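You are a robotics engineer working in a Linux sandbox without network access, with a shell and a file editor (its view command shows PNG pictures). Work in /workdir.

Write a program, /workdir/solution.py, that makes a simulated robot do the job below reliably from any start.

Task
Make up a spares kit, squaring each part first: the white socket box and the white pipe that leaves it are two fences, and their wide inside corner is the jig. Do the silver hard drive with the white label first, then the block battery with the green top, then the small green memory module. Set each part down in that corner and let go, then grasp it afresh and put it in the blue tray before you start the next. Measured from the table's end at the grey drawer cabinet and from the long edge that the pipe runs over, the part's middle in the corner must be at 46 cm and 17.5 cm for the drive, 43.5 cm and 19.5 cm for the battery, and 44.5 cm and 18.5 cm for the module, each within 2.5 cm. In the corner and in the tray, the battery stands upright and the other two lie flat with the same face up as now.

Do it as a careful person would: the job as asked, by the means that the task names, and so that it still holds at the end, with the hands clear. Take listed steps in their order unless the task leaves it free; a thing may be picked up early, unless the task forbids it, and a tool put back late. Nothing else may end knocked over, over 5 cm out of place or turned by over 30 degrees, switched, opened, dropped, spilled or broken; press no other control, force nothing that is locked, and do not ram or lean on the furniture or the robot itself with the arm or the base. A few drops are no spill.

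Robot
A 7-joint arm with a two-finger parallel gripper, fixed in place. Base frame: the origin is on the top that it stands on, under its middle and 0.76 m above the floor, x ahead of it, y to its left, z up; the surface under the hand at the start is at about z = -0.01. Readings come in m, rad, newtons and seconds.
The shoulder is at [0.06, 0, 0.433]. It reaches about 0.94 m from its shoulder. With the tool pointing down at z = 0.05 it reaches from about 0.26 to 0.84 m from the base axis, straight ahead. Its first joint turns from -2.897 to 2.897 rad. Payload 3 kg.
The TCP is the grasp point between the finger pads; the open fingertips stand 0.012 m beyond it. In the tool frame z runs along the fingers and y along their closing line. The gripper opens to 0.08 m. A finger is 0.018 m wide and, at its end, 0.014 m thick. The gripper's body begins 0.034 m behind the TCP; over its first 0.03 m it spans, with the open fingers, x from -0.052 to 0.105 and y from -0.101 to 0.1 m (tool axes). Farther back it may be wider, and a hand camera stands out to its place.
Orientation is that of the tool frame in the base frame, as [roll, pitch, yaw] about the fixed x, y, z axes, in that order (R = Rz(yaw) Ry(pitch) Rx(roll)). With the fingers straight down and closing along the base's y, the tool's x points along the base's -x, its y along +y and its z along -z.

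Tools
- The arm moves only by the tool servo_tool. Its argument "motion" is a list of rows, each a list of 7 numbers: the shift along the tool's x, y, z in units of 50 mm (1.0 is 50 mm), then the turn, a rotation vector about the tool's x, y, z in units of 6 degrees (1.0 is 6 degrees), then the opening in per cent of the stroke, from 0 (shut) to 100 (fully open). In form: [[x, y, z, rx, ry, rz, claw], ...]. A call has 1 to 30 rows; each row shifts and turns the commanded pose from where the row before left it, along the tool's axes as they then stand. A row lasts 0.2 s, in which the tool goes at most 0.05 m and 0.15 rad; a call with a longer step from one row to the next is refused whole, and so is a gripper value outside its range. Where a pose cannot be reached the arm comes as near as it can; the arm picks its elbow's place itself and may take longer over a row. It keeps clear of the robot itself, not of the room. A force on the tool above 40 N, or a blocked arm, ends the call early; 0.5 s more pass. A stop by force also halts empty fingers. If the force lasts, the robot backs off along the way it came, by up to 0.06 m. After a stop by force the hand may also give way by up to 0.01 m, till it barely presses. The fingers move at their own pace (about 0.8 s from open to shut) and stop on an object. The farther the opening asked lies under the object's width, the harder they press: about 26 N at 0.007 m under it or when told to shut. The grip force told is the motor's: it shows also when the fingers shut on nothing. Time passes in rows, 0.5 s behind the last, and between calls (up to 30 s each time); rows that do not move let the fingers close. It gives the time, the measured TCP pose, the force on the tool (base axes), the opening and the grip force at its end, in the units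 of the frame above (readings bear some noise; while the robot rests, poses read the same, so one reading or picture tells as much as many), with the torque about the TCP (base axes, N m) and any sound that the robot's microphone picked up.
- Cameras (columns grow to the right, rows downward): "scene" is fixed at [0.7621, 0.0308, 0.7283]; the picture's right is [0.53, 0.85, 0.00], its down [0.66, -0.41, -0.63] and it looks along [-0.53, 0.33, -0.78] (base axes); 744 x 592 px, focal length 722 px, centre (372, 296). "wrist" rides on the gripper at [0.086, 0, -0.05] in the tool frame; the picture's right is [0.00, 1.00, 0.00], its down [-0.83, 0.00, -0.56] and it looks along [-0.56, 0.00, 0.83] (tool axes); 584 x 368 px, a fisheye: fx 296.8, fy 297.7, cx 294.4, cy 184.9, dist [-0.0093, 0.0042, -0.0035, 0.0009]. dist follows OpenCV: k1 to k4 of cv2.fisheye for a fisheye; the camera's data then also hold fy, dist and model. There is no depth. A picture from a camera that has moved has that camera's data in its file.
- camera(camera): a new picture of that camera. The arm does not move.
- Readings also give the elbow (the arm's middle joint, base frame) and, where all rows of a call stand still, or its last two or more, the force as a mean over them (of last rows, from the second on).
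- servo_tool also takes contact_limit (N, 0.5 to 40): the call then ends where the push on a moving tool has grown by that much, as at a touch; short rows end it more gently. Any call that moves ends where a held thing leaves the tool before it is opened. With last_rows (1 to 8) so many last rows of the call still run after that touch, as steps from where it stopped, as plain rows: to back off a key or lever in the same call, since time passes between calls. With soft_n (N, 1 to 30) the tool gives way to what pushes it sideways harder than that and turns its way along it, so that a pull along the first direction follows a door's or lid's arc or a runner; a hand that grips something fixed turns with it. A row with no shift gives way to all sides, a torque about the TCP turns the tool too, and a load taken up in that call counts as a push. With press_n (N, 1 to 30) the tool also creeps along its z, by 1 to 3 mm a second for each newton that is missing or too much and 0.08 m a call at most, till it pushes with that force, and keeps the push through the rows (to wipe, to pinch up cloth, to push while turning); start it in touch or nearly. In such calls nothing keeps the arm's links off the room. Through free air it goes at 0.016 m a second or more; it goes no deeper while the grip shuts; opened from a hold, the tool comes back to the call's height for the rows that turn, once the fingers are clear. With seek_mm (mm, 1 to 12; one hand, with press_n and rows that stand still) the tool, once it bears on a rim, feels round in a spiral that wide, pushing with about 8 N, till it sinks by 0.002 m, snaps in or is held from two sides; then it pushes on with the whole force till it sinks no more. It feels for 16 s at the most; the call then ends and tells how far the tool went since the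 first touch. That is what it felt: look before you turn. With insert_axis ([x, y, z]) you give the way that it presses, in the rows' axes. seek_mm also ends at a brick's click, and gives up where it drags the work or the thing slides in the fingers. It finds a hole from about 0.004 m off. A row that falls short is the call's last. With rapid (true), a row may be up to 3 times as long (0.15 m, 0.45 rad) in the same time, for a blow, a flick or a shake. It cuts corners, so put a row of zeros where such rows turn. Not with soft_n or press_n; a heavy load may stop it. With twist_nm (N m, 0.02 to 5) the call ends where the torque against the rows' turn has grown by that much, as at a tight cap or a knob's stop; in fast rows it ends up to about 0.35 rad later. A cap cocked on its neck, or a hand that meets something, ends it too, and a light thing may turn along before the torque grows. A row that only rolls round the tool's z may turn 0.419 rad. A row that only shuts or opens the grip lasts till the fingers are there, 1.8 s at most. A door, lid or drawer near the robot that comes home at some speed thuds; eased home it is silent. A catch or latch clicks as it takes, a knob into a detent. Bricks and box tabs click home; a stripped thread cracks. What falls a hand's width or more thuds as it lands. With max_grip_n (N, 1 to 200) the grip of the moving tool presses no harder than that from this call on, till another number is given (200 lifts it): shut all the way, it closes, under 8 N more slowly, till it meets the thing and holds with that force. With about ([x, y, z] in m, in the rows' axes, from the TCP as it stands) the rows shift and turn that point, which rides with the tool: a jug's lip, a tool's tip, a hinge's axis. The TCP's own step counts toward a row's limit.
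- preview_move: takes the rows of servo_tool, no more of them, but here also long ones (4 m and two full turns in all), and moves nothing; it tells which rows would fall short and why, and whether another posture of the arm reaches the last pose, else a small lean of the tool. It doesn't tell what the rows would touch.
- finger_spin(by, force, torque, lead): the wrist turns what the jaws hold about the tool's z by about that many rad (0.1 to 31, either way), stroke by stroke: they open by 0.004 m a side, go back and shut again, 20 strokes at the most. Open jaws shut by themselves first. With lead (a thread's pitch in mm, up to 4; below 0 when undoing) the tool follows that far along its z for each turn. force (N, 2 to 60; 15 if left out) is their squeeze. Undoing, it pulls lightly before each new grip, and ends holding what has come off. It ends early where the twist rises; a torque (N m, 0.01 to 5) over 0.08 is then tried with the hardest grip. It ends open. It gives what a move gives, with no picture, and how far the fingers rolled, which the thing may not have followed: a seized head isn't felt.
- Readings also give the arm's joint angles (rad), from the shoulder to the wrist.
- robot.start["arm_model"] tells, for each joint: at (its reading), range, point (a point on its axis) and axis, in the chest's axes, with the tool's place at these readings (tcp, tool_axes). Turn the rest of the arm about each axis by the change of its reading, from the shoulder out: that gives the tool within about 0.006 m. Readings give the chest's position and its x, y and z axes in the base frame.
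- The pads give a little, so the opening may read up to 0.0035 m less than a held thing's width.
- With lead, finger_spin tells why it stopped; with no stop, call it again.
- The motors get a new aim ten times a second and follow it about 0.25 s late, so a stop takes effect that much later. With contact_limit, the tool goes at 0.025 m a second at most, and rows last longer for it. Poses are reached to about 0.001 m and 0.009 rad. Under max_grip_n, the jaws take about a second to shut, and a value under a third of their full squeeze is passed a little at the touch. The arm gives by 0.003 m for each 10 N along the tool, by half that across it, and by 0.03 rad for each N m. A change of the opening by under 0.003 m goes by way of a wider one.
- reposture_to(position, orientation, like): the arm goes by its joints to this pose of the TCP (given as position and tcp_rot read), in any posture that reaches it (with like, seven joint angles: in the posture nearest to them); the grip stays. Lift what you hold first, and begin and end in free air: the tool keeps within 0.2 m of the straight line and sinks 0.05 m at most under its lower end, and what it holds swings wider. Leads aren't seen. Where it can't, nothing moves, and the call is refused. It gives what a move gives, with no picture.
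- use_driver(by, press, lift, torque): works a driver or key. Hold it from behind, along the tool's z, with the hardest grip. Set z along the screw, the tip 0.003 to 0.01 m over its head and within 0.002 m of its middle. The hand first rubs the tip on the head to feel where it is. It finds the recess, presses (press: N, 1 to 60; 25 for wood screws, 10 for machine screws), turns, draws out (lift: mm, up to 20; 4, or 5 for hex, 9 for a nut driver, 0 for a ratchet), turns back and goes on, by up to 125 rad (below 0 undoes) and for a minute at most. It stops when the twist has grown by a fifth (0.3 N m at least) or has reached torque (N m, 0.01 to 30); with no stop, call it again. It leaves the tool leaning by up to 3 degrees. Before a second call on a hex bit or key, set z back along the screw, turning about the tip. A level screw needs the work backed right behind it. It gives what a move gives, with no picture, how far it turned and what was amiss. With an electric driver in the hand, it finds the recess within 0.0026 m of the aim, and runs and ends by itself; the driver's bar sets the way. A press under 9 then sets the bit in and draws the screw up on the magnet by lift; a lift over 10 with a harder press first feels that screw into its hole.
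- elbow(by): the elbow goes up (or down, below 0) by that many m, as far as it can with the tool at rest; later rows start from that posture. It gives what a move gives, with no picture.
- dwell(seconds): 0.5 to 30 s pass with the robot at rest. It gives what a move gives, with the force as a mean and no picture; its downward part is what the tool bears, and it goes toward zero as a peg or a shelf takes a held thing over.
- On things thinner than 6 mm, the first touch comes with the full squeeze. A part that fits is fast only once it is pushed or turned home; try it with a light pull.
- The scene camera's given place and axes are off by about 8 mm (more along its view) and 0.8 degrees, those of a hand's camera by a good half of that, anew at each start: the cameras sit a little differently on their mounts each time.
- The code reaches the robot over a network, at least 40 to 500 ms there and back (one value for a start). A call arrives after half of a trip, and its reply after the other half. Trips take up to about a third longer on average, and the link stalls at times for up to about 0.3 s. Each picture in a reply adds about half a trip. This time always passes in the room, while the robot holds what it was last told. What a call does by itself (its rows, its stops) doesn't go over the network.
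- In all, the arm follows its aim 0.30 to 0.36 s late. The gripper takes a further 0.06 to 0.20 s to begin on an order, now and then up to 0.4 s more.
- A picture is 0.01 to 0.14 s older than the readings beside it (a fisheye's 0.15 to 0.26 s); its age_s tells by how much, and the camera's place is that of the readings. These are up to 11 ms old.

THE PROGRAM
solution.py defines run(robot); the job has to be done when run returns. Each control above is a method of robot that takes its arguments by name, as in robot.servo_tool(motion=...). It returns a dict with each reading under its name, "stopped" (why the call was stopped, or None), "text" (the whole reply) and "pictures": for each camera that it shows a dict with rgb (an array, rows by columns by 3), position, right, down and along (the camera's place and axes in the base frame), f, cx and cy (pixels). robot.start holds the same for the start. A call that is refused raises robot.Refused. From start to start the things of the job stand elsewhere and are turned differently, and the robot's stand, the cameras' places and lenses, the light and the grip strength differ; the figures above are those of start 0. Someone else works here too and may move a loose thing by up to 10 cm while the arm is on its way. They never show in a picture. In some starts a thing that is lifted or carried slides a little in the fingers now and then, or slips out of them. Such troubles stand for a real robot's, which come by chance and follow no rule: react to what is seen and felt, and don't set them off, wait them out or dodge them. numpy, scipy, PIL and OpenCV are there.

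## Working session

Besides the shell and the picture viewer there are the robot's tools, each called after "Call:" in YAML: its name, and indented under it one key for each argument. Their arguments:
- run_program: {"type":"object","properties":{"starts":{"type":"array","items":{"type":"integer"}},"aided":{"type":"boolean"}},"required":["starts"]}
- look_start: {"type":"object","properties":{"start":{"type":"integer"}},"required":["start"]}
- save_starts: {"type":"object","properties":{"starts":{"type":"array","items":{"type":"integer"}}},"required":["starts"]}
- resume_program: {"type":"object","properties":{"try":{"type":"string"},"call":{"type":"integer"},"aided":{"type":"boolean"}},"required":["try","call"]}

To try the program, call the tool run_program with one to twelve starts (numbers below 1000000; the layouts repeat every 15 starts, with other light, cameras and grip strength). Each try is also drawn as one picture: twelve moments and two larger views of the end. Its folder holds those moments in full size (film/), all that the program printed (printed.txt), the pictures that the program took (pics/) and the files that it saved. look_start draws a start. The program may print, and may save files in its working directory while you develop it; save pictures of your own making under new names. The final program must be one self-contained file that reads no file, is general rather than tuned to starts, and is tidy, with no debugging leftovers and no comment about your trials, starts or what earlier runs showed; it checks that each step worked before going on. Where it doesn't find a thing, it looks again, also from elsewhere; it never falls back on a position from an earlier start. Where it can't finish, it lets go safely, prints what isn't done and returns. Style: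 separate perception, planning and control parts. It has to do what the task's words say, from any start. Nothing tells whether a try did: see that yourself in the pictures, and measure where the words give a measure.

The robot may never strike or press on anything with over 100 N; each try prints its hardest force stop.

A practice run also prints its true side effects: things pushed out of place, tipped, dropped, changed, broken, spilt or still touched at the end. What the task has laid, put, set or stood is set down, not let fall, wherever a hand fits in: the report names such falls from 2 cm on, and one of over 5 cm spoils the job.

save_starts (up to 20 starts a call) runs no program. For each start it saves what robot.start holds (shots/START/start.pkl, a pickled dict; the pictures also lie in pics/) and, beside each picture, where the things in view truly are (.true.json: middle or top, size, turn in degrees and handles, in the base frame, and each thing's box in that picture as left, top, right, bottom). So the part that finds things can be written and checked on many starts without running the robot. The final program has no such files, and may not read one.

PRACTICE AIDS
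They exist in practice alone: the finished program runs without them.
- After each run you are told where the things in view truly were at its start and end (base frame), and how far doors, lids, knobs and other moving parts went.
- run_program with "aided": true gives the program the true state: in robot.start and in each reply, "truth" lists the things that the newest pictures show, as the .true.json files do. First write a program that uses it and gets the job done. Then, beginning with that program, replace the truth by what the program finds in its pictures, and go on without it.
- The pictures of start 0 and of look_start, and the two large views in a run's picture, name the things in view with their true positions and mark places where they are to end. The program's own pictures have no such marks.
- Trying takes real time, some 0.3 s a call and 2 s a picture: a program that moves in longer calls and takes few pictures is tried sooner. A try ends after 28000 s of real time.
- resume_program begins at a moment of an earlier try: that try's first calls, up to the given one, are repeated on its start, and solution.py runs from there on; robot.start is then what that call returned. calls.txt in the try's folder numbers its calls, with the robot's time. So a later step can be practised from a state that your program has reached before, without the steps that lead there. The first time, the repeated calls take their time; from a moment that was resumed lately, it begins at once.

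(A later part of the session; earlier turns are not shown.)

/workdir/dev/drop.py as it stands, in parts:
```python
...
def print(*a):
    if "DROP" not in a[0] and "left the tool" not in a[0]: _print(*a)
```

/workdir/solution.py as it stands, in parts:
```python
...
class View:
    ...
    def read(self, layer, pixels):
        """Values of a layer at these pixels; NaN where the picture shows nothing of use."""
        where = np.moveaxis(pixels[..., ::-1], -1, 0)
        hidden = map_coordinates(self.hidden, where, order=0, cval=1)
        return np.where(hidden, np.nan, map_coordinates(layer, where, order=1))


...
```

```bash
cd /workdir && cat src/b_perception.py
```

```text
# ======================================================================================
# Perception
# ======================================================================================

EDGE_INSET = 0.35       # pixels by which blur draws an outline in
MOST_SWELL = 1.5        # pixels by which that may differ
CLEAR_SIGHT = 0.5       # share of its outline that a thing must show to count as seen
LEAST_MERIT = 0.18
SURE_MERIT = 0.45       # asked of a part that is far from where it was left
WIDE_REACHES = (14, 8, 5, 3, 3)     # pixels within which edges are sought, pass by pass
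SEARCH_RADIUS = 0.45    # round the middle of the workplace
STRAY_RADIUS = 0.15     # round the place where a part was left
CLUTTER_HEIGHT = 0.04   # up to here, things without a model are mapped
FIELD_CELL = 0.004
FIELD = grid((-0.06, 0.2, 0), 0.56, FIELD_CELL)     # the mapped area, in the jig's frame


def colour_layers(rgb):
    """Soft colour classes (0 to 1), and per class a signal that drops at its outline.

    A "speck" is small, pale and brighter than what is round it. The "least step" is the drop
    over two pixels that makes an edge; it is less in the shade.
    """
    r, g, b = cv2.split(cv2.GaussianBlur(np.asarray(rgb, np.float32), (0, 0), 0.7))
    most, least = np.maximum(np.maximum(r, g), b), np.minimum(np.minimum(r, g), b)
    level = most + 12
    green = (ramp((2 * g - r - b) / level, 0.08, 0.17) * ramp((g - b) / level, 0.04, 0.11)
             * ramp(r, 225, 195))
    blue = ramp((b - r) / level, 0.12, 0.25) * ramp((b - g) / level, -0.02, 0.06)
    pale = ramp((r - g) / level, 0.25, 0.12) * (1 - green) * (1 - blue) * ramp(most, 30, 55)
    sheen = 0.54 + 0.44 * ramp(r, 150, 240)
    yellow = 62 + 50 * ramp(r, 240, 250)        # overexposed orange turns yellow
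    cloth = (g < sheen * r) & (b < g + 4) & (g - b < yellow) & (r - b > 28)
    cloth &= r > 0.85 * cv2.morphologyEx(r, cv2.MORPH_CLOSE, np.ones((9, 9)))   # not a cable
    small, bright = (cv2.morphologyEx(layer, cv2.MORPH_TOPHAT, np.ones((13, 13)))
                     for layer in (pale, least))
    return {"green": green, "blue": blue, "pale": pale, "cloth": cloth.astype(np.float32),
            "speck": small * ramp(bright / (least + 30), 0.02, 0.1), "whiteness": least,
            "green edge": g - np.maximum(r, b), "blue edge": b - r, "pale edge": least - most,
            "least step": 3 + 6 * ramp(cv2.blur(most, (5, 5)), 30, 150)}


class View:
    """A picture with its camera. `mount` corrects the camera's given pose."""

    def __init__(self, picture, mount=np.eye(4), in_the_way=()):
        axes = np.column_stack([picture["right"], picture["down"], picture["along"]])
        self.given = frame(picture["position"])
        self.given[:3, :3] = Rotation.from_matrix(axes).as_matrix()
        self.pose = self.given @ mount
        self.focal = np.array([picture["f"], picture.get("fy", picture["f"])])
        self.centre = np.array([picture["cx"], picture["cy"]])
        self.fisheye = picture["dist"] if picture.get("model") == "fisheye" else None
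        self.layers = colour_layers(picture["rgb"])
        self.hidden = self.cover(in_the_way, 24)
        if self.fisheye is not None:
            rows, columns = np.indices(self.hidden.shape)
            radius = np.hypot(columns - self.centre[0], rows - self.centre[1])
            self.hidden |= (radius > self.focal[0]) | (rows > 0.9 * len(rows))

    def project(self, points):
        local = (points - place_of(self.pose)) @ self.pose[:3, :3]
        if self.fisheye is None:
            scale = 1 / np.maximum(local[..., 2], 1e-6)
        else:
            off_axis = np.hypot(local[..., 0], local[..., 1]) + 1e-12
            angle = np.arctan2(off_axis, local[..., 2])
            scale = angle * np.polyval([*self.fisheye[::-1], 1], angle ** 2) / off_axis
        return local[..., :2] * scale[..., None] * self.focal + self.centre

    def cover(self, solids, margin):
        """Mask of the pixels on the solids or within `margin` pixels of them."""
        mask = np.zeros(self.layers["pale"].shape, np.uint8)
        for solid in solids:
            rim = np.linspace(*solid[self.silhouette(solid)], 10, axis=1).reshape(-1, 3)
            polygon = [np.round(self.project(rim)).astype(np.int32)]
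            cv2.fillPoly(mask, polygon, 1)
            cv2.polylines(mask, polygon, True, 1, 2 * margin)
        return mask > 0

    def blind_to(self, solids):
        view = copy.copy(self)
        view.hidden = self.hidden | self.cover(solids, 2)
        return view

    def silhouette(self, solid):
        """Vertex numbers (from, to) of the edges that bound a convex solid below the camera."""
        rays = solid - place_of(self.pose)
        flat = rays[:, :2] / np.maximum(-rays[:, 2:], 1e-3)
        ring = cv2.convexHull(flat.astype(np.float32), returnPoints=False)[:, 0]
        return np.array([ring, np.roll(ring, -1)])

    def read(self, layer, pixels):
        """Values of a layer at these pixels; NaN where the picture shows nothing of use."""
        where = np.moveaxis(pixels[..., ::-1], -1, 0)
        hidden = map_coordinates(self.hidden, where, order=0, cval=1)
        return np.where(hidden, np.nan, map_coordinates(layer, where, order=1))


def votes(views, colour, points):
    """Per view, how far these points are of a colour class (or "not" of it); NaN if unseen."""
    name = colour.removeprefix("not ")
    values = np.array([view.read(view.layers[name], view.project(points)) for view in views])
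    return values if name == colour else 1 - values


def consensus(views, colour, points):
    """How far the views agree that these points are of a colour class."""
    cast = votes(views, colour, points)
    return (np.nansum(cast, 0) + 0.05) / (np.isfinite(cast).sum(0) + 0.15)


def agreement(views, sighting):
    """Share of the colours on and round a sighting that suit it, among those in sight."""
    cast = np.hstack([votes(views, colour, apply(sighting.pose, points))
                      for colour, points in sighting.form.patches])
    return (np.nansum(cast) + 1) / (np.isfinite(cast).sum() + 1)


def likeness(views, sighting):
    """How well the colours on and round a sighting suit its form, from 0 to 1."""
    return np.prod([consensus(views, colour, apply(sighting.pose, points)).mean()
                    for colour, points in sighting.form.patches])


def search(views, form, centre, radius, count=4):
    """The likeliest rough sightings of a form that rests level, at the height of `centre`."""
    cell = np.clip(form.size[1] / 12, 0.002, 0.006)
    ground = grid(centre, radius, cell)
    extent = max(np.linalg.norm(points[:, :2], axis=1).max() for _, points in form.patches)
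    half = int(extent / cell) + 1
    bins = (np.arange(-half, half + 2) - 0.5) * cell
    yaws = np.arange(0, 360, 3) * DEG if form is JIG else np.arange(0, 180, 10) * DEG
    scores = np.ones((len(yaws), *ground.shape[:2]), np.float32)
    for colour, points in form.patches:
        layer = consensus(views, colour, ground + points[0, 2] * UP).astype(np.float32)
        for score, turned in zip(scores, apply(frame(yaw=yaws), points)):
            kernel = np.histogram2d(turned[:, 0], turned[:, 1], bins)[0] / len(points)
            score *= cv2.filter2D(layer, -1, kernel)
    best, found = scores.max(0) * (np.linalg.norm(ground - centre, axis=-1) < radius), []
    least = max(0.04, 0.35 * best.max())
    while len(found) < count and best.max() > least:
        i, j = np.unravel_index(best.argmax(), best.shape)
        found.append(Sighting(form, frame(ground[i, j], yaws[scores[:, i, j].argmax()])))
        best[np.linalg.norm(ground - ground[i, j], axis=-1) < 0.7 * form.size[1]] = 0
    return found


class Outline:
    """Points on a sighting's outline in one view, each paired with the nearby colour edge."""

    def __init__(self, view, sighting, reach):
        points, along, inward = self._sample(view, sighting)
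        pixels = view.project(points)
        normals = (view.project(points + 1e-3 * along) - pixels)[:, ::-1] * (1, -1)
        normals /= np.linalg.norm(normals, axis=1, keepdims=True)
        outward = pixels - view.project(points + 1e-3 * inward)
        normals *= np.sign((outward * normals).sum(1, keepdims=True))

        steps = np.arange(-reach - 1.5, reach + 1.6, 0.5)
        profile = view.read(view.layers[sighting.form.colour + " edge"],
                            pixels[:, None] + normals[:, None] * steps[:, None])
        visible = np.isfinite(profile).all(1)
        drop = np.nan_to_num(profile[:, :-4] - profile[:, 4:])
        peak = drop[:, 1:-1].argmax(1) + 1
        before, at, after = (drop[np.arange(len(peak)), peak + k] for k in (-1, 0, 1))
        offset = steps[peak + 2] + 0.25 * (before - after) / np.minimum(
            before - 2 * at + after, -1e-6)
        least = view.read(view.layers["least step"], pixels)
        matched = visible & (at > least) & (at >= np.maximum(before, after))

        self.view, self.visible = view, visible.sum()
        self.points = apply(np.linalg.inv(sighting.pose), points[matched])
        self.normals = normals[matched]
        self.edges = (pixels + normals * (offset[:, None] + EDGE_INSET))[matched]

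    @staticmethod
    def _sample(view, sighting):
        """Points every few pixels, with the directions along the outline and into it."""
        samples = []
        for solid in sighting.solids():
            starts, ends = solid[view.silhouette(solid)]
            lengths = np.linalg.norm(view.project(starts) - view.project(ends), axis=1)
            for start, end, count in zip(starts, ends, np.minimum(lengths // 2.5, 100)):
                points = start + np.outer(np.arange(count) + 0.5, end - start) / max(count, 1)
                samples.append(np.broadcast_arrays(points, end - start, solid.mean(0) - points))
        return np.concatenate(samples, axis=1)

    def misfit(self, pose):
        """Pixels by which the outline at this pose misses each edge."""
        pixels = self.view.project(apply(pose, self.points))
        return ((pixels - self.edges) * self.normals).sum(1)


def solve(misfit, count, reach):
    """The small step in `count` unknowns that best removes a misfit, outliers aside."""
    return least_squares(lambda step: np.r_[misfit(step), 20 * step], np.zeros(count),
                         loss="cauchy", f_scale=reach / 4, x_scale=0.01, max_nfev=12).x


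def nudged(pose, x, y, yaw, z=0.0, pitch=0.0, roll=0.0):
    """A pose shifted along, and turned on the spot about, the base's axes."""
    place = place_of(pose)
    return frame(place + (x, y, z), yaw, pitch, roll) @ shifted(pose, -place)


def fit(views, sighting, free=False, reaches=(7, 4, 3)):
    """Lay a sighting's outline on the pictures; it keeps its height and tilt unless `free`.

    One more unknown is the swell by which blur and exposure shift all edges alike.
    """
    turn = 2 / sighting.form.size[0]
    scale = np.array([1, 1, turn, 1, turn, turn][:6 if free else 3])
    for reach in reaches:
        pose = sighting.pose
        outlines = [Outline(view, sighting, reach) for view in views]

        def misfit(step):
            moved, swell = nudged(pose, *(step[1:] * scale)), MOST_SWELL * np.tanh(50 * step[0])
            return np.concatenate([outline.misfit(moved) for outline in outlines]) + swell

        step = solve(misfit, 1 + len(scale), reach)
        visible = max(sum(outline.visible for outline in outlines), 25)
        sighting = Sighting(sighting.form, nudged(pose, *(step[1:] * scale)),
                            (np.abs(misfit(step)) < 1).sum() / visible)
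    return sighting


def merit(views, sighting):
    """Outline and colours in one figure, by which sightings of any form compare."""
    return sighting.quality ** 2 * likeness(views, sighting) ** (1 / len(sighting.form.patches))


def best_of(views, sightings):
    """The most convincing of some sightings; None if none convinces."""
    clear = [seen for seen in sightings
             if seen.quality > CLEAR_SIGHT and merit(views, seen) > LEAST_MERIT]
    return max(clear, key=lambda seen: merit(views, seen), default=None)


def lies_over(pose, thing):
    """Whether a pose's origin is within the footprint of a thing's main solid."""
    local, body = place_of(relative(thing.pose, pose))[:2], thing.form.solids[0][:, :2]
    return bool(np.all((body.min(0) < local) & (local < body.max(0))))


def bedded(sighting, tray):
    """A sighting laid level on what is under it: the tray's floor or the table."""
    floor = tray.pose[2, 3] + TRAY_FLOOR * lies_over(sighting.pose, tray)
    return replace(sighting, pose=frame((*sighting.pose[:2, 3], floor), yaw_of(sighting.pose)))


def search_areas(views, form, areas, height):
    """Rough sightings at one height, from each of some areas (centre, radius)."""
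    return [guess for centre, radius in areas
            for guess in search(views, form, (*centre[:2], height), radius)]


def find_resting(views, form, areas, tray):
    """A form that rests level on the table or in the tray, or None."""
    guesses = search_areas(views, form, areas, tray.pose[2, 3])
    return best_of(views, [fit(views, bedded(guess, tray)) for guess in guesses])


def find_bottle(views, centre):
    """The spray bottle, or None. Only its outline tells which way it is turned."""
    fits = [fit(views, Sighting(BOTTLE, pose), reaches=WIDE_REACHES)
            for guess in search(views, BOTTLE, centre, SEARCH_RADIUS, 1)
            if likeness(views, guess) > 0.75
            for pose in guess.pose @ frame(yaw=np.arange(4) * 45 * DEG)]
    return max(fits, key=lambda seen: seen.quality, default=None)


def find_astray(views, part, areas, scene, last):
    """A part that may also have tipped over, lean or lie on something else, or None.

    `last` is the pose at which it was left, if that is known.
    """
    table = scene.tray.pose[2, 3]
    if part.form.colour == JIG.colour:
        views = [view.blind_to(scene.jig.solids()) for view in views]
    lookalikes = [seen for other, seen in scene.parts.items()
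                  if other is not part and other.form.colour == part.form.colour]

    def plausible(one):
        far = last is not None and distance(one.pose, last) > 1.5 * STRAY_RADIUS
        rivals = [merit(views, seen) for seen in lookalikes if lies_over(one.pose, seen)]
        return (-0.006 < one.pose[2, 3] - table < 0.055 and tilt_of(one.pose) < 60 * DEG
                and merit(views, one) > max([far * SURE_MERIT, *rivals]))

    fits = (fit(views, guess, True, WIDE_REACHES)
            for form in (part.form, *part.fallen) for height in (0, 0.012, 0.025, 0.04)
            for guess in search_areas(views, form, areas, table + height))
    seen = best_of(views, filter(plausible, fits))
    if seen is None:
        return None
    level = fit(views, bedded(seen, scene.tray))
    return level if level.quality > seen.quality - 0.12 else seen


def studs_ahead(views, lying):
    """A lying battery's sighting, turned if need be so that its x points to its studs."""
    length, width, height = lying.form.size
    studs = sheet(length / 2 + 0.001, length / 2 + 0.004, 0.005 - width / 2, width / 2 - 0.005,
                  np.linspace(0.005, height - 0.005, 7), 0.001)

    def shine(pose):
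        facing = [view for view in views if relative(pose, view.pose)[0, 3] > -length / 2]
        return np.nansum(votes(facing, "speck", apply(pose, studs)))

    return replace(lying, pose=max(lying.pose @ frame(yaw=[0, np.pi]), key=shine))


def settled(views, seen):
    """Decide what an outline leaves open: a lying battery's heading, the module's upper face."""
    if seen.form in LYING_BATTERIES:
        return studs_ahead(views, seen)
    if seen.form is MODULE:
        board, _, label = (np.nanmean(votes(views, "whiteness", apply(seen.pose, points)))
                           for _, points in MODULE.patches)
        if label < 1.2 * board:
            return replace(seen, form=OVERTURNED_MODULE)
    return seen


def calibrate(views, things, mount):
    """Adjust the hand camera's mount, and the things on the table, till all views agree.

    The things keep their heights. The views are updated. As views from round one centre do not
    tell the turn about it, a light pull keeps the mount's axes near the given ones.
    """
    def adjust(step):
        new_mount = mount @ frame(step[:3], *step[3:6])
        for view in views:
            view.pose = view.given @ new_mount
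        return new_mount, [replace(thing, pose=nudged(thing.pose, *move))
                           for thing, move in zip(things, step[6:].reshape(-1, 3))]

    def misfit(step):
        new_mount, moved = adjust(step)
        pull = np.tile(25 * Rotation.from_matrix(new_mount[:3, :3]).as_rotvec(), 200)
        return np.concatenate([pull] + [outline.misfit(thing.pose)
                                        for thing, own in zip(moved, outlines) for outline in own])

    unknowns = 6 + 3 * len(things)
    adjust(np.zeros(unknowns))
    for reach in (20, *WIDE_REACHES):
        outlines = [[Outline(view, thing, reach) for view in views] for thing in things]
        mount, things = adjust(solve(misfit, unknowns, reach))
    return mount, things


def on_table(points, border=0.02):
    """Whether points in the jig's frame lie over the table, short of its border."""
    measures = points[..., :2] + JIG_ON_TABLE
    return np.all((measures > border) & (measures < TABLE_SIZE - border), axis=-1)


def clutter_heights(views, jig, known):
    """Heights of unknown things over FIELD; what too few views show counts as taken.

    A point in the air is empty if some view sees the cloth or a known thing through it.
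    """
    inside = on_table(FIELD)
    ground, heights = FIELD[inside], np.zeros(inside.sum())
    backdrops = [np.maximum(view.layers["cloth"], view.cover(known, 2)) for view in views]
    for height in np.arange(0.002, CLUTTER_HEIGHT, 0.005):
        left, witnesses = np.arange(len(ground)), np.zeros(len(ground))
        for view, backdrop in zip(views, backdrops):
            points, eye = ground[left] + height * UP, place_of(relative(jig.pose, view.pose))
            behind = eye + (points - eye) * eye[2] / (eye[2] - height)
            vote = view.read(backdrop, view.project(apply(jig.pose, points)))
            witnesses[left] += np.isfinite(vote)
            left = left[np.isnan(vote) | ((vote < 0.5) & on_table(behind))]
        grounded = heights[left] > height - 0.005
        heights[left[grounded | (witnesses[left] >= 3)]] = height + 0.003
    field = np.zeros(inside.shape, np.float32)
    field[inside] = heights
    return field


@dataclass
class Scene:
    """All that is known of the table."""
    jig: Sighting
    tray: Sighting
    parts: dict         # Part: Sighting, for those that were seen
    bystanders: dict    # Form: Sighting
    clutter: np.ndarray = None

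    def things(self):
        return [self.jig, self.tray, *self.parts.values(), *self.bystanders.values()]

    def clear_clutter(self, seen):
        """Take a newly recognised thing out of the clutter."""
        local = apply(relative(seen.pose, self.jig.pose), FIELD)[..., :2]
        self.clutter[(np.abs(local) < np.divide(seen.form.size[:2], 2) + 0.015).all(-1)] = 0

    def rests_well(self, part):
        seen = self.parts.get(part)
        return seen is not None and seen.form is part.form and tilt_of(seen.pose) < 6 * DEG

    def in_jig(self, part):
        local = relative(self.jig.pose, self.parts[part].pose)
        miss = np.linalg.norm(place_of(local)[:2] + JIG_ON_TABLE - part.middle)
        square = abs(wrap(yaw_of(local), np.pi / 2)) < 5 * DEG
        return self.rests_well(part) and square and miss < MIDDLE_TOLERANCE - 0.003

    def in_tray(self, part):
        if not self.rests_well(part):
            return False
        local = relative(self.tray.pose, self.parts[part].pose)
        extent = np.abs(apply(local, part.form.solids[0])[:, :2]).max(0)
        return np.all(extent < TRAY_ROOM + 0.006) and local[2, 3] < TRAY_FLOOR + 0.003


def read_scene(views, jig, centre, left_at, bystanders):
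    """The scene in some views. Earlier `bystanders` are kept unless they are seen anew.

    Parts are sought all round `centre`, and more keenly round the poses in `left_at`.
    """
    centre = np.array([*centre[:2], jig.pose[2, 3]])
    tray = best_of(views, [fit(views, guess, reaches=WIDE_REACHES)
                           for guess in search(views, TRAY, centre, SEARCH_RADIUS)])
    if tray is None:
        raise Setback("the tray is not in sight")

    def find(form, pose):
        areas = (centre, SEARCH_RADIUS), (place_of(pose), STRAY_RADIUS)
        return find_resting(views, form, areas, tray)

    parts = {part: find(part.form, left_at.get(part, frame(centre))) for part in PARTS}
    others = find(OTHER_BATTERY, frame(centre)), find_bottle(views, centre)
    scene = Scene(jig, tray, {part: settled(views, seen) for part, seen in parts.items() if seen},
                  bystanders | {seen.form: seen for seen in others if seen})
    known = [solid for thing in scene.things() for solid in thing.solids()]
    return replace(scene, clutter=clutter_heights(views, jig, [STAND, *known]))
```

View /workdir/runs/041_start212/film.png

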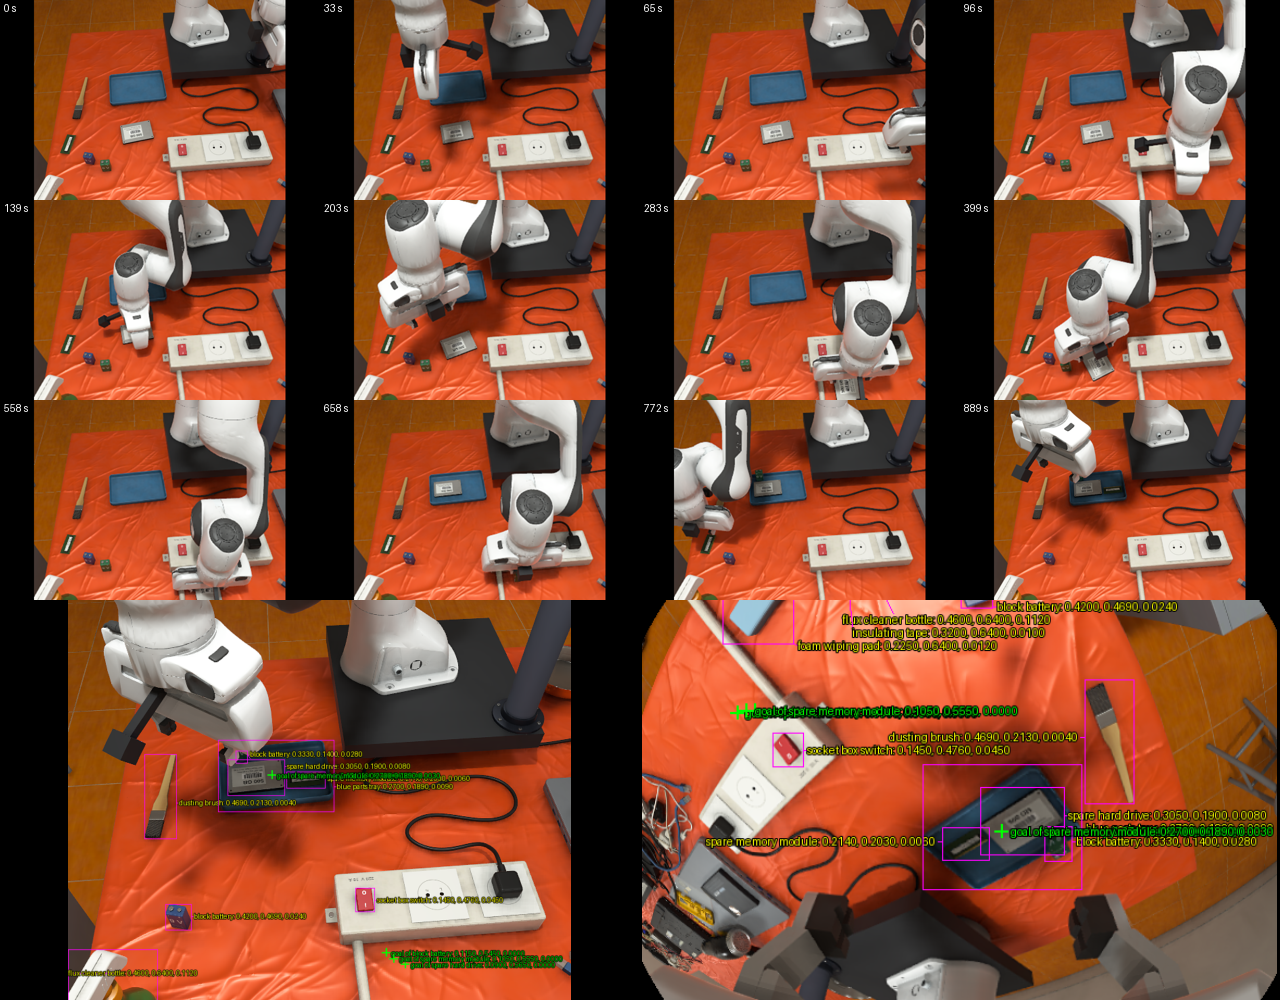

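```bash
cd /workdir && cat src/*.py > solution.py && cp solution.py dev/final_v2.py && python3 -c "
import ast;t=ast.parse(open('solution.py').read())
import re;s=open('solution.py').read()
names=[n.name for n in ast.walk(t) if isinstance(n,(ast.FunctionDef,ast.ClassDef))]+[x.id for n in t.body if isinstance(n,ast.Assign) for tg in n.targets for x in ast.walk(tg) if isinstance(x,ast.Name)]
print('unused:',[n for n in names if len(re.findall(r'\b'+n+r'\b',s))<2])"; awk 'length>100' solution.py; grep -n "open(\|truth\|pickle" solution.py; wc -l solution.py
```

```text
unused: ['run']
1468 solution.py
```

Call:
run_program:
  starts: [300,301,302,303,304,305,306,307,308,309,310,311]

```text
start 300: the program ran to its end; ended at 702 s after 362 calls; force stops 0; side effects: none; picture: runs/042_start300/film.png
truly, at the start (base frame, m): spare hard drive middle [0.402, 0.315, -0.006], turned -127.0 degrees; orange work table top [0.751, 0.907, -0.01], turned -135.0 degrees; blue parts tray top [0.275, 0.475, -0.007], turned -132.0 degrees; block battery middle [0.375, 0.225, 0.014], turned -9.0 degrees; spare memory module middle [0.275, 0.278, -0.008], turned -147.0 degrees; blue parts tray middle [0.275, 0.475, -0.001], turned -132.0 degrees; socket box switch middle [0.517, 0.41, 0.035], turned to 12.0 degrees (shut -12.0, open 12.0); block battery middle [0.367, 0.17, 0.014], turned -150.0 degrees; dusting brush middle [0.151, 0.317, -0.006], turned -51.0 degrees; flux cleaner bottle trigger middle [0.423, 0.043, 0.17], turned to -0.0 degrees (shut 0.0, open 20.0); flux cleaner bottle middle [0.41, 0.071, 0.102], turned 115.0 degrees; insulating tape middle [0.509, 0.17, 0.0], turned -135.0 degrees; foam wiping pad middle [0.576, 0.237, 0.002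]; hair dryer plug middle [0.665, 0.559, 0.039], turned -135.0 degrees
truly, at the end (base frame, m): spare hard drive middle [0.297, 0.499, -0.002], turned 138.0 degrees; blue parts tray top [0.275, 0.474, -0.007], turned -132.0 degrees; block battery middle [0.208, 0.46, 0.018], turned -42.0 degrees; spare memory module middle [0.255, 0.423, -0.004], turned 48.0 degrees; socket box switch middle [0.517, 0.41, 0.035], turned to 12.0 degrees (shut -12.0, open 12.0); blue parts tray middle [0.275, 0.474, -0.001], turned -132.0 degrees; block battery middle [0.367, 0.17, 0.014], turned -150.0 degrees; flux cleaner bottle trigger middle [0.423, 0.043, 0.17], turned to -0.0 degrees (shut 0.0, open 20.0); dusting brush middle [0.151, 0.317, -0.006], turned -51.0 degrees; foam wiping pad middle [0.576, 0.237, 0.002]; flux cleaner bottle middle [0.41, 0.071, 0.102], turned 115.0 degrees; insulating tape middle [0.509, 0.17, 0.0], turned -135.0 degrees
truly, parts that move: socket box switch turns from -12 (shut) to 12 (open) degrees: 12 at the start, 12 to 12 on the way, 12 at the end; flux cleaner bottle trigger turns from 0 (shut) to 20 (open) degrees: -0 at the start, -0 to -0 on the way, -0 at the end
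Setback: the held thing left the tool; the commanded pose is now the measured one
The kit is complete: all three parts were squared and are in the tray.

start 301: the program ran to its end; ended at 485 s after 248 calls; force stops 0; side effects: none; picture: runs/042_start301/film.png
truly, at the start (base frame, m): spare hard drive middle [0.373, 0.394, -0.006], turned -127.0 degrees; orange work table top [0.751, 0.907, -0.01], turned -135.0 degrees; blue parts tray top [0.27, 0.479, -0.007], turned -132.0 degrees; block battery middle [0.388, 0.234, 0.014], turned -3.0 degrees; spare memory module middle [0.298, 0.281, -0.008], turned -147.0 degrees; flux cleaner bottle trigger middle [0.423, 0.043, 0.17], turned to -0.0 degrees (shut 0.0, open 20.0); flux cleaner bottle middle [0.41, 0.071, 0.102], turned 115.0 degrees; insulating tape middle [0.509, 0.17, 0.0], turned -135.0 degrees; foam wiping pad middle [0.576, 0.237, 0.002]; block battery middle [0.362, 0.175, 0.014], turned -150.0 degrees; socket box switch middle [0.517, 0.41, 0.035], turned to 12.0 degrees (shut -12.0, open 12.0)
truly, at the end (base frame, m): spare hard drive middle [0.292, 0.503, -0.002], turned -42.0 degrees; blue parts tray top [0.27, 0.479, -0.007], turned -132.0 degrees; block battery middle [0.205, 0.464, 0.018], turned 138.0 degrees; spare memory module middle [0.253, 0.425, -0.004], turned 48.0 degrees; socket box switch middle [0.517, 0.41, 0.035], turned to 12.0 degrees (shut -12.0, open 12.0); blue parts tray middle [0.27, 0.479, -0.001], turned -132.0 degrees; block battery middle [0.362, 0.175, 0.014], turned -150.0 degrees; dusting brush middle [0.146, 0.321, -0.006], turned -51.0 degrees; flux cleaner bottle trigger middle [0.423, 0.043, 0.17], turned to -0.0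 degrees (shut 0.0, open 20.0); foam wiping pad middle [0.576, 0.237, 0.002]; flux cleaner bottle middle [0.41, 0.071, 0.102], turned 115.0 degrees; insulating tape middle [0.509, 0.17, 0.0], turned -135.0 degrees
truly, parts that move: flux cleaner bottle trigger turns from 0 (shut) to 20 (open) degrees: -0 at the start, -0 to -0 on the way, -0 at the end; socket box switch turns from -12 (shut) to 12 (open) degrees: 12 at the start, 12 to 12 on the way, 12 at the end
The kit is complete: all three parts were squared and are in the tray.

start 302: the program ran to its end; ended at 440 s after 250 calls; force stops 0; side effects: none; picture: runs/042_start302/film.png
truly, at the start (base frame, m): spare hard drive middle [0.278, 0.377, 0.004], turned 8.0 degrees; blue parts tray top [0.27, 0.189, 0.003], turned 3.0 degrees; block battery middle [0.37, 0.496, 0.024], turned 0.0 degrees; spare memory module middle [0.495, 0.402, 0.002], turned -12.0 degrees; dusting brush middle [0.469, 0.213, 0.004], turned 84.0 degrees; blue parts tray middle [0.27, 0.189, 0.009], turned 3.0 degrees; block battery middle [0.42, 0.469, 0.024], turned -15.0 degrees; socket box switch middle [0.145, 0.476, 0.045], turned to 12.0 degrees (shut -12.0, open 12.0); flux cleaner bottle middle [0.46, 0.64, 0.112], turned -110.0 degrees
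truly, at the end (base frame, m): spare hard drive middle [0.303, 0.191, 0.008], turned -177.0 degrees; orange work table top [-0.373, 0.29, 0.0], turned 0.0 degrees; blue parts tray top [0.27, 0.189, 0.003], turned 3.0 degrees; block battery middle [0.333, 0.145, 0.028], turned -177.0 degrees; spare memory module middle [0.213, 0.203, 0.006], turned 93.0 degrees; block battery middle [0.42, 0.469, 0.024], turned -15.0 degrees; socket box switch middle [0.145, 0.476, 0.045], turned to 12.0 degrees (shut -12.0, open 12.0); flux cleaner bottle middle [0.46, 0.64, 0.112], turned -110.0 degrees; dusting brush middle [0.469, 0.213, 0.004], turned 84.0 degrees; blue parts tray middle [0.27, 0.189, 0.009], turned 3.0 degrees; insulating tape middle [0.32, 0.64, 0.01], turned 0.0 degrees; foam wiping pad middle [0.225, 0.64, 0.012]
truly, parts that move: socket box switch turns from -12 (shut) to 12 (open) degrees: 12 at the start, 12 to 12 on the way, 12 at the end; flux cleaner bottle trigger turns from 0 (shut) to 20 (open) degrees: -0 at the start, -0 to -0 on the way, -0 at the end; top spares cabinet drawer slides from 0 (shut) to 355 (open) mm: 0 at the start, 0 to 0 on the way, 0 at the end; second spares cabinet drawer slides from 0 (shut) to 355 (open) mm: 0 at the start, 0 to 0 on the way, 0 at the end
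The kit is complete: all three parts were squared and are in the tray.

start 303: the program ran to its end; ended at 439 s after 247 calls; force stops 0; side effects: none; picture: runs/042_start303/film.png
truly, at the start (base frame, m): spare hard drive middle [0.442, 0.31, 0.004], turned 8.0 degrees; blue parts tray top [0.399, 0.12, 0.003], turned 3.0 degrees; block battery middle [0.5, 0.38, 0.024], turned -139.0 degrees; spare memory module middle [0.603, 0.314, 0.002], turned -12.0 degrees; blue parts tray middle [0.399, 0.12, 0.009], turned 3.0 degrees; dusting brush middle [0.598, 0.144, 0.004], turned 84.0 degrees; block battery middle [0.549, 0.4, 0.024], turned -15.0 degrees; socket box switch middle [0.245, 0.376, 0.045], turned to 12.0 degrees (shut -12.0, open 12.0)
truly, at the end (base frame, m): spare hard drive middle [0.432, 0.12, 0.008], turned 93.0 degrees; blue parts tray top [0.399, 0.12, 0.003], turned 3.0 degrees; block battery middle [0.345, 0.157, 0.028], turned -87.0 degrees; spare memory module middle [0.353, 0.098, 0.006], turned 3.0 degrees; flux cleaner bottle trigger middle [0.57, 0.569, 0.18], turned to -0.0 degrees (shut 0.0, open 20.0); block battery middle [0.549, 0.4, 0.024], turned -15.0 degrees; flux cleaner bottle middle [0.56, 0.54, 0.112], turned -110.0 degrees; socket box switch middle [0.245, 0.376, 0.045], turned to 12.0 degrees (shut -12.0, open 12.0); blue parts tray middle [0.399, 0.12, 0.009], turned 3.0 degrees; dusting brush middle [0.598, 0.144, 0.004], turned 84.0 degrees; insulating tape middle [0.42, 0.54, 0.01], turned 0.0 degrees; foam wiping pad middle [0.325, 0.54, 0.012]
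truly, parts that move: socket box switch turns from -12 (shut) to 12 (open) degrees: 12 at the start, 12 to 12 on the way, 12 at the end; flux cleaner bottle trigger turns from 0 (shut) to 20 (open) degrees: -0 at the start, -0 to -0 on the way, -0 at the end; second spares cabinet drawer slides from 0 (shut) to 355 (open) mm: 0 at the start, 0 to 0 on the way, 0 at the end
The kit is complete: all three parts were squared and are in the tray.

start 304: the program ran to its end; ended at 510 s after 248 calls; force stops 0; side effects: none; picture: runs/042_start304/film.png
truly, at the start (base frame, m): spare hard drive middle [0.359, 0.438, -0.006], turned -127.0 degrees; orange work table top [0.751, 0.978, -0.01], turned -135.0 degrees; blue parts tray top [0.221, 0.599, -0.007], turned -132.0 degrees; block battery middle [0.39, 0.368, 0.014], turned -121.0 degrees; spare memory module middle [0.237, 0.322, -0.008], turned -147.0 degrees; flux cleaner bottle trigger middle [0.423, 0.114, 0.17], turned to -0.0 degrees (shut 0.0, open 20.0); foam wiping pad middle [0.576, 0.308, 0.002]; insulating tape middle [0.509, 0.24, 0.0], turned -135.0 degrees; flux cleaner bottle middle [0.41, 0.141, 0.102], turned 115.0 degrees; socket box switch middle [0.517, 0.48, 0.035], turned to 12.0 degrees (shut -12.0, open 12.0); block battery middle [0.313, 0.295, 0.014], turned -150.0 degrees; hair dryer plug middle [0.665, 0.629, 0.039], turned -135.0 degrees
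truly, at the end (base frame, m): spare hard drive middle [0.198, 0.576, -0.002], turned 138.0 degrees; blue parts tray top [0.221, 0.599, -0.007], turned -132.0 degrees; block battery middle [0.228, 0.668, 0.018], turned -42.0 degrees; spare memory module middle [0.27, 0.619, -0.004], turned -132.0 degrees; socket box switch middle [0.517, 0.48, 0.035], turned to 12.0 degrees (shut -12.0, open 12.0); blue parts tray middle [0.221, 0.599, -0.001], turned -132.0 degrees; block battery middle [0.313, 0.295, 0.014], turned -150.0 degrees; dusting brush middle [0.097, 0.441, -0.006], turned -51.0 degrees; hair dryer plug middle [0.665, 0.629, 0.039], turned -135.0 degrees; foam wiping pad middle [0.576, 0.308, 0.002]
truly, parts that move: flux cleaner bottle trigger turns from 0 (shut) to 20 (open) degrees: -0 at the start, -0 to -0 on the way, -0 at the end; socket box switch turns from -12 (shut) to 12 (open) degrees: 12 at the start, 12 to 12 on the way, 12 at the end; top spares cabinet drawer slides from 0 (shut) to 355 (open) mm: 0 at the start, 0 to 0 on the way, 0 at the end
The kit is complete: all three parts were squared and are in the tray.

start 305: the program ran to its end; ended at 629 s after 325 calls; force stops 1, the hardest at 40 N; side effects: none; picture: runs/042_start305/film.png
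truly, at the start (base frame, m): spare hard drive middle [0.404, 0.482, -0.006], turned -126.0 degrees; blue parts tray top [0.267, 0.593, -0.007], turned -132.0 degrees; block battery middle [0.438, 0.344, 0.014], turned -74.0 degrees; spare memory module middle [0.276, 0.335, -0.008], turned -147.0 degrees; dusting brush middle [0.143, 0.435, -0.006], turned -51.0 degrees; blue parts tray middle [0.267, 0.593, -0.001], turned -132.0 degrees
truly, at the end (base frame, m): spare hard drive middle [0.246, 0.569, -0.002], turned -42.0 degrees; blue parts tray top [0.267, 0.593, -0.007], turned -132.0 degrees; block battery middle [0.274, 0.662, 0.018], turned -42.0 degrees; spare memory module middle [0.312, 0.616, -0.004], turned -132.0 degrees; socket box switch middle [0.517, 0.48, 0.035], turned to 12.0 degrees (shut -12.0, open 12.0); blue parts tray middle [0.267, 0.593, -0.001], turned -132.0 degrees; block battery middle [0.359, 0.289, 0.014], turned -150.0 degrees; hair dryer plug middle [0.665, 0.629, 0.039], turned -135.0 degrees; dusting brush middle [0.143, 0.435, -0.006], turned -51.0 degrees; foam wiping pad middle [0.576, 0.308, 0.002]; insulating tape middle [0.509, 0.241, 0.0], turned -135.0 degrees; flux cleaner bottle trigger middle [0.423, 0.114, 0.17], turned to -0.0 degrees (shut 0.0, open 20.0); flux cleaner bottle middle [0.41, 0.142, 0.102], turned 115.0 degrees
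truly, parts that move: socket box switch turns from -12 (shut) to 12 (open) degrees: 12 at the start, 12 to 12 on the way, 12 at the end; flux cleaner bottle trigger turns from 0 (shut) to 20 (open) degrees: -0 at the start, -0 to -0 on the way, -0 at the end
Setback: stopped in row 4: the held thing left the tool; the commanded pose is now the measured one
The kit is complete: all three parts were squared and are in the tray.

start 306: the program ran to its end; ended at 725 s after 362 calls; force stops 0; side effects: none; picture: runs/042_start306/film.png
truly, at the start (base frame, m): spare hard drive middle [0.384, 0.305, -0.006], turned -127.0 degrees; blue parts tray top [0.206, 0.461, -0.007], turned -132.0 degrees; block battery middle [0.328, 0.221, 0.014], turned -15.0 degrees; spare memory module middle [0.231, 0.292, -0.008], turned -147.0 degrees; blue parts tray middle [0.206, 0.461, -0.001], turned -132.0 degrees; socket box switch middle [0.517, 0.41, 0.035], turned to 12.0 degrees (shut -12.0, open 12.0); dusting brush middle [0.082, 0.303, -0.006], turned -51.0 degrees; block battery middle [0.298, 0.157, 0.014], turned -150.0 degrees
truly, at the end (base frame, m): spare hard drive middle [0.185, 0.439, -0.002], turned 138.0 degrees; blue parts tray top [0.206, 0.461, -0.007], turned -132.0 degrees; block battery middle [0.213, 0.531, 0.018], turned -42.0 degrees; spare memory module middle [0.259, 0.48, -0.004], turned -133.0 degrees; socket box switch middle [0.517, 0.41, 0.035], turned to 12.0 degrees (shut -12.0, open 12.0); blue parts tray middle [0.206, 0.461, -0.001], turned -132.0 degrees; block battery middle [0.298, 0.157, 0.014], turned -150.0 degrees; flux cleaner bottle trigger middle [0.423, 0.043, 0.17], turned to -0.0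 degrees (shut 0.0, open 20.0); flux cleaner bottle middle [0.41, 0.071, 0.102], turned 115.0 degrees; dusting brush middle [0.082, 0.303, -0.006], turned -51.0 degrees; foam wiping pad middle [0.576, 0.237, 0.002]; insulating tape middle [0.509, 0.17, 0.0], turned -135.0 degrees; hair dryer plug middle [0.665, 0.559, 0.039], turned -135.0 degrees
truly, parts that move: socket box switch turns from -12 (shut) to 12 (open) degrees: 12 at the start, 12 to 12 on the way, 12 at the end; flux cleaner bottle trigger turns from 0 (shut) to 20 (open) degrees: -0 at the start, -0 to -0 on the way, -0 at the end
Setback: the held thing left the tool; the commanded pose is now the measured one
Setback: the hard drive is not where it was
The kit is complete: all three parts were squared and are in the tray.

start 307: the program ran to its end; ended at 493 s after 245 calls; force stops 0; side effects: none; picture: runs/042_start307/film.png
truly, at the start (base frame, m): spare hard drive middle [0.406, 0.345, -0.006], turned -127.0 degrees; orange work table top [0.751, 0.907, -0.01], turned -135.0 degrees; blue parts tray top [0.274, 0.476, -0.007], turned -132.0 degrees; block battery middle [0.404, 0.241, 0.014], turned -3.0 degrees; spare memory module middle [0.278, 0.292, -0.008], turned -147.0 degrees; dusting brush middle [0.15, 0.318, -0.006], turned -51.0 degrees; blue parts tray middle [0.274, 0.476, -0.001], turned -132.0 degrees; block battery middle [0.366, 0.172, 0.014], turned -150.0 degrees; socket box switch middle [0.517, 0.41, 0.035], turned to 12.0 degrees (shut -12.0, open 12.0)
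truly, at the end (base frame, m): spare hard drive middle [0.296, 0.5, -0.002], turned -43.0 degrees; orange work table top [0.751, 0.907, -0.01], turned -135.0 degrees; blue parts tray top [0.274, 0.476, -0.007], turned -132.0 degrees; block battery middle [0.208, 0.462, 0.018], turned 138.0 degrees; spare memory module middle [0.253, 0.425, -0.004], turned -132.0 degrees; socket box switch middle [0.517, 0.41, 0.035], turned to 12.0 degrees (shut -12.0, open 12.0); blue parts tray middle [0.274, 0.476, -0.001], turned -132.0 degrees; block battery middle [0.366, 0.172, 0.014], turned -150.0 degrees; flux cleaner bottle trigger middle [0.423, 0.043, 0.17], turned to -0.0 degrees (shut 0.0, open 20.0); dusting brush middle [0.15, 0.318, -0.006], turned -51.0 degrees; foam wiping pad middle [0.576, 0.237, 0.002]; flux cleaner bottle middle [0.41, 0.071, 0.102], turned 115.0 degrees; insulating tape middle [0.509, 0.17, 0.0], turned -135.0 degrees; hair dryer plug middle [0.665, 0.559, 0.039], turned -135.0 degrees
truly, parts that move: socket box switch turns from -12 (shut) to 12 (open) degrees: 12 at the start, 12 to 12 on the way, 12 at the end; flux cleaner bottle trigger turns from 0 (shut) to 20 (open) degrees: -0 at the start, -0 to -0 on the way, -0 at the end
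The kit is complete: all three parts were squared and are in the tray.

start 308: the program ran to its end; ended at 485 s after 249 calls; force stops 0; side effects: none; picture: runs/042_start308/film.png
truly, at the start (base frame, m): spare hard drive middle [0.544, 0.01, -0.006], turned -172.0 degrees; orange work table top [1.173, 0.16, -0.01], turned 180.0 degrees; blue parts tray top [0.471, 0.23, -0.007], turned -177.0 degrees; block battery middle [0.39, -0.016, 0.014], turned -28.0 degrees; spare memory module middle [0.317, 0.045, -0.008], turned 168.0 degrees; socket box switch middle [0.655, -0.026, 0.035], turned to 12.0 degrees (shut -12.0, open 12.0); block battery middle [0.321, -0.05, 0.014], turned 165.0 degrees; blue parts tray middle [0.471, 0.23, -0.001], turned -177.0 degrees; flux cleaner bottle trigger middle [0.329, -0.219, 0.17], turned to -0.0 degrees (shut 0.0, open 20.0); flux cleaner bottle middle [0.34, -0.19, 0.102], turned 70.0 degrees; insulating tape middle [0.48, -0.19, 0.0], turned 180.0 degrees; foam wiping pad middle [0.575, -0.19, 0.002]; dusting brush middle [0.272, 0.206, -0.006], turned -96.0 degrees; hair dryer plug middle [0.865, -0.025, 0.039], turned 180.0 degrees
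truly, at the end (base frame, m): spare hard drive middle [0.441, 0.229, -0.002], turned -87.0 degrees; blue parts tray top [0.472, 0.23, -0.007], turned -177.0 degrees; block battery middle [0.527, 0.273, 0.018], turned 93.0 degrees; spare memory module middle [0.522, 0.213, -0.004], turned 3.0 degrees; socket box switch middle [0.655, -0.026, 0.035], turned to 12.0 degrees (shut -12.0, open 12.0); blue parts tray middle [0.472, 0.23, -0.001], turned -177.0 degrees; block battery middle [0.321, -0.05, 0.014], turned 165.0 degrees; flux cleaner bottle trigger middle [0.329, -0.219, 0.17], turned to -0.0 degrees (shut 0.0, open 20.0); flux cleaner bottle middle [0.34, -0.19, 0.102], turned 70.0 degrees; dusting brush middle [0.272, 0.206, -0.006], turned -96.0 degrees; foam wiping pad middle [0.575, -0.19, 0.002]; insulating tape middle [0.48, -0.19, 0.0], turned 180.0 degrees
truly, parts that move: socket box switch turns from -12 (shut) to 12 (open) degrees: 12 at the start, 12 to 12 on the way, 12 at the end; flux cleaner bottle trigger turns from 0 (shut) to 20 (open) degrees: -0 at the start, -0 to -0 on the way, -0 at the end; top spares cabinet drawer slides from 0 (shut) to 355 (open) mm: 0 at the start, 0 to 0 on the way, 0 at the end
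The kit is complete: all three parts were squared and are in the tray.

start 309: the program ran to its end; ended at 428 s after 249 calls; force stops 0; side effects: none; picture: runs/042_start309/film.png
truly, at the start (base frame, m): spare hard drive middle [0.406, 0.414, -0.006], turned -127.0 degrees; orange work table top [0.751, 0.907, -0.01], turned -135.0 degrees; blue parts tray top [0.22, 0.475, -0.007], turned -132.0 degrees; block battery middle [0.373, 0.288, 0.014], turned -14.0 degrees; spare memory module middle [0.197, 0.303, -0.008], turned -147.0 degrees; flux cleaner bottle trigger middle [0.423, 0.043, 0.17], turned to -0.0 degrees (shut 0.0, open 20.0); flux cleaner bottle middle [0.41, 0.071, 0.102], turned 115.0 degrees; insulating tape middle [0.509, 0.17, 0.0], turned -135.0 degrees; block battery middle [0.312, 0.17, 0.014], turned -150.0 degrees; foam wiping pad middle [0.576, 0.237, 0.002]
truly, at the end (base frame, m): spare hard drive middle [0.239, 0.501, -0.002], turned 138.0 degrees; blue parts tray top [0.22, 0.475, -0.007], turned -132.0 degrees; block battery middle [0.212, 0.406, 0.018], turned -42.0 degrees; spare memory module middle [0.173, 0.447, -0.004], turned 48.0 degrees; socket box switch middle [0.517, 0.41, 0.035], turned to 12.0 degrees (shut -12.0, open 12.0); blue parts tray middle [0.22, 0.475, -0.001], turned -132.0 degrees; block battery middle [0.312, 0.17, 0.014], turned -150.0 degrees; flux cleaner bottle trigger middle [0.423, 0.043, 0.17], turned to -0.0 degrees (shut 0.0, open 20.0); dusting brush middle [0.096, 0.317, -0.006], turned -51.0 degrees; flux cleaner bottle middle [0.41, 0.071, 0.102], turned 115.0 degrees; foam wiping pad middle [0.576, 0.237, 0.002]; insulating tape middle [0.509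, 0.17, 0.0], turned -135.0 degrees
truly, parts that move: flux cleaner bottle trigger turns from 0 (shut) to 20 (open) degrees: -0 at the start, -0 to -0 on the way, -0 at the end; socket box switch turns from -12 (shut) to 12 (open) degrees: 12 at the start, 12 to 12 on the way, 12 at the end
The kit is complete: all three parts were squared and are in the tray.

start 310: the program ran to its end; ended at 452 s after 244 calls; force stops 0; side effects: none; picture: runs/042_start310/film.png
truly, at the start (base frame, m): spare hard drive middle [0.444, 0.42, -0.006], turned -127.0 degrees; orange work table top [0.786, 0.942, -0.01], turned -135.0 degrees; blue parts tray top [0.304, 0.516, -0.007], turned -132.0 degrees; block battery middle [0.426, 0.262, 0.014], turned -42.0 degrees; spare memory module middle [0.356, 0.335, -0.008], turned -147.0 degrees; blue parts tray middle [0.304, 0.516, -0.001], turned -132.0 degrees; dusting brush middle [0.18, 0.358, -0.006], turned -51.0 degrees
truly, at the end (base frame, m): spare hard drive middle [0.324, 0.541, -0.002], turned -42.0 degrees; blue parts tray top [0.304, 0.516, -0.007], turned -132.0 degrees; block battery middle [0.236, 0.503, 0.018], turned -42.0 degrees; spare memory module middle [0.287, 0.461, -0.004], turned 48.0 degrees; socket box switch middle [0.552, 0.445, 0.035], turned to 12.0 degrees (shut -12.0, open 12.0); blue parts tray middle [0.304, 0.516, -0.001], turned -132.0 degrees; block battery middle [0.396, 0.212, 0.014], turned -150.0 degrees; dusting brush middle [0.18, 0.358, -0.006], turned -51.0 degrees; flux cleaner bottle trigger middle [0.458, 0.078, 0.17], turned to -0.0 degrees (shut 0.0, open 20.0); foam wiping pad middle [0.612, 0.272, 0.002]; flux cleaner bottle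 middle [0.445, 0.106, 0.102], turned 115.0 degrees; insulating tape middle [0.544, 0.205, 0.0], turned -135.0 degrees; hair dryer plug middle [0.7, 0.594, 0.039], turned -135.0 degrees
truly, parts that move: socket box switch turns from -12 (shut) to 12 (open) degrees: 12 at the start, 12 to 12 on the way, 12 at the end; flux cleaner bottle trigger turns from 0 (shut) to 20 (open) degrees: -0 at the start, -0 to -0 on the way, -0 at the end
The kit is complete: all three parts were squared and are in the tray.

start 311: the program ran to its end; ended at 461 s after 253 calls; force stops 0; side effects: none; picture: runs/042_start311/film.png
truly, at the start (base frame, m): spare hard drive middle [0.32, 0.405, 0.004], turned 8.0 degrees; blue parts tray top [0.309, 0.22, 0.003], turned 3.0 degrees; block battery middle [0.361, 0.51, 0.024], turned 128.0 degrees; spare memory module middle [0.492, 0.398, 0.002], turned -12.0 degrees; dusting brush middle [0.508, 0.244, 0.004], turned 84.0 degrees; blue parts tray middle [0.309, 0.22, 0.009], turned 3.0 degrees; block battery middle [0.459, 0.5, 0.024], turned -15.0 degrees; flux cleaner bottle middle [0.46, 0.64, 0.112], turned -110.0 degrees; flux cleaner bottle trigger middle [0.47, 0.669, 0.18], turned to -0.0 degrees (shut 0.0, open 20.0); socket box switch middle [0.145, 0.476, 0.045], turned to 12.0 degrees (shut -12.0, open 12.0); insulating tape middle [0.32, 0.64, 0.01], turned 0.0 degrees
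truly, at the end (base frame, m): spare hard drive middle [0.281, 0.216, 0.008], turned -87.0 degrees; orange work table top [-0.372, 0.29, 0.0], turned 0.0 degrees; blue parts tray top [0.313, 0.22, 0.003], turned 3.0 degrees; block battery middle [0.366, 0.265, 0.028], turned 93.0 degrees; spare memory module middle [0.361, 0.202, 0.006], turned 3.0 degrees; flux cleaner bottle trigger middle [0.47, 0.669, 0.18], turned to -0.0 degrees (shut 0.0, open 20.0); block battery middle [0.459, 0.5, 0.024], turned -15.0 degrees; flux cleaner bottle middle [0.46, 0.64, 0.112], turned -110.0 degrees; socket box switch middle [0.145, 0.476, 0.045], turned to 12.0 degrees (shut -12.0, open 12.0); dusting brush middle [0.508, 0.244, 0.004], turned 84.0 degrees; blue parts tray middle [0.313, 0.22, 0.009], turned 3.0 degrees; insulating tape middle [0.32, 0.64, 0.01], turned 0.0 degrees; foam wiping pad middle [0.225, 0.64, 0.012]
truly, parts that move: flux cleaner bottle trigger turns from 0 (shut) to 20 (open) degrees: -0 at the start, -0 to -0 on the way, -0 at the end; socket box switch turns from -12 (shut) to 12 (open) degrees: 12 at the start, 12 to 12 on the way, 12 at the end; top spares cabinet drawer slides from 0 (shut) to 355 (open) mm: 0 at the start, 0 to 0 on the way, 0 at the end; second spares cabinet drawer slides from 0 (shut) to 355 (open) mm: 0 at the start, 0 to 0 on the way, 0 at the end
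The kit is complete: all three parts were squared and are in the tray.
```

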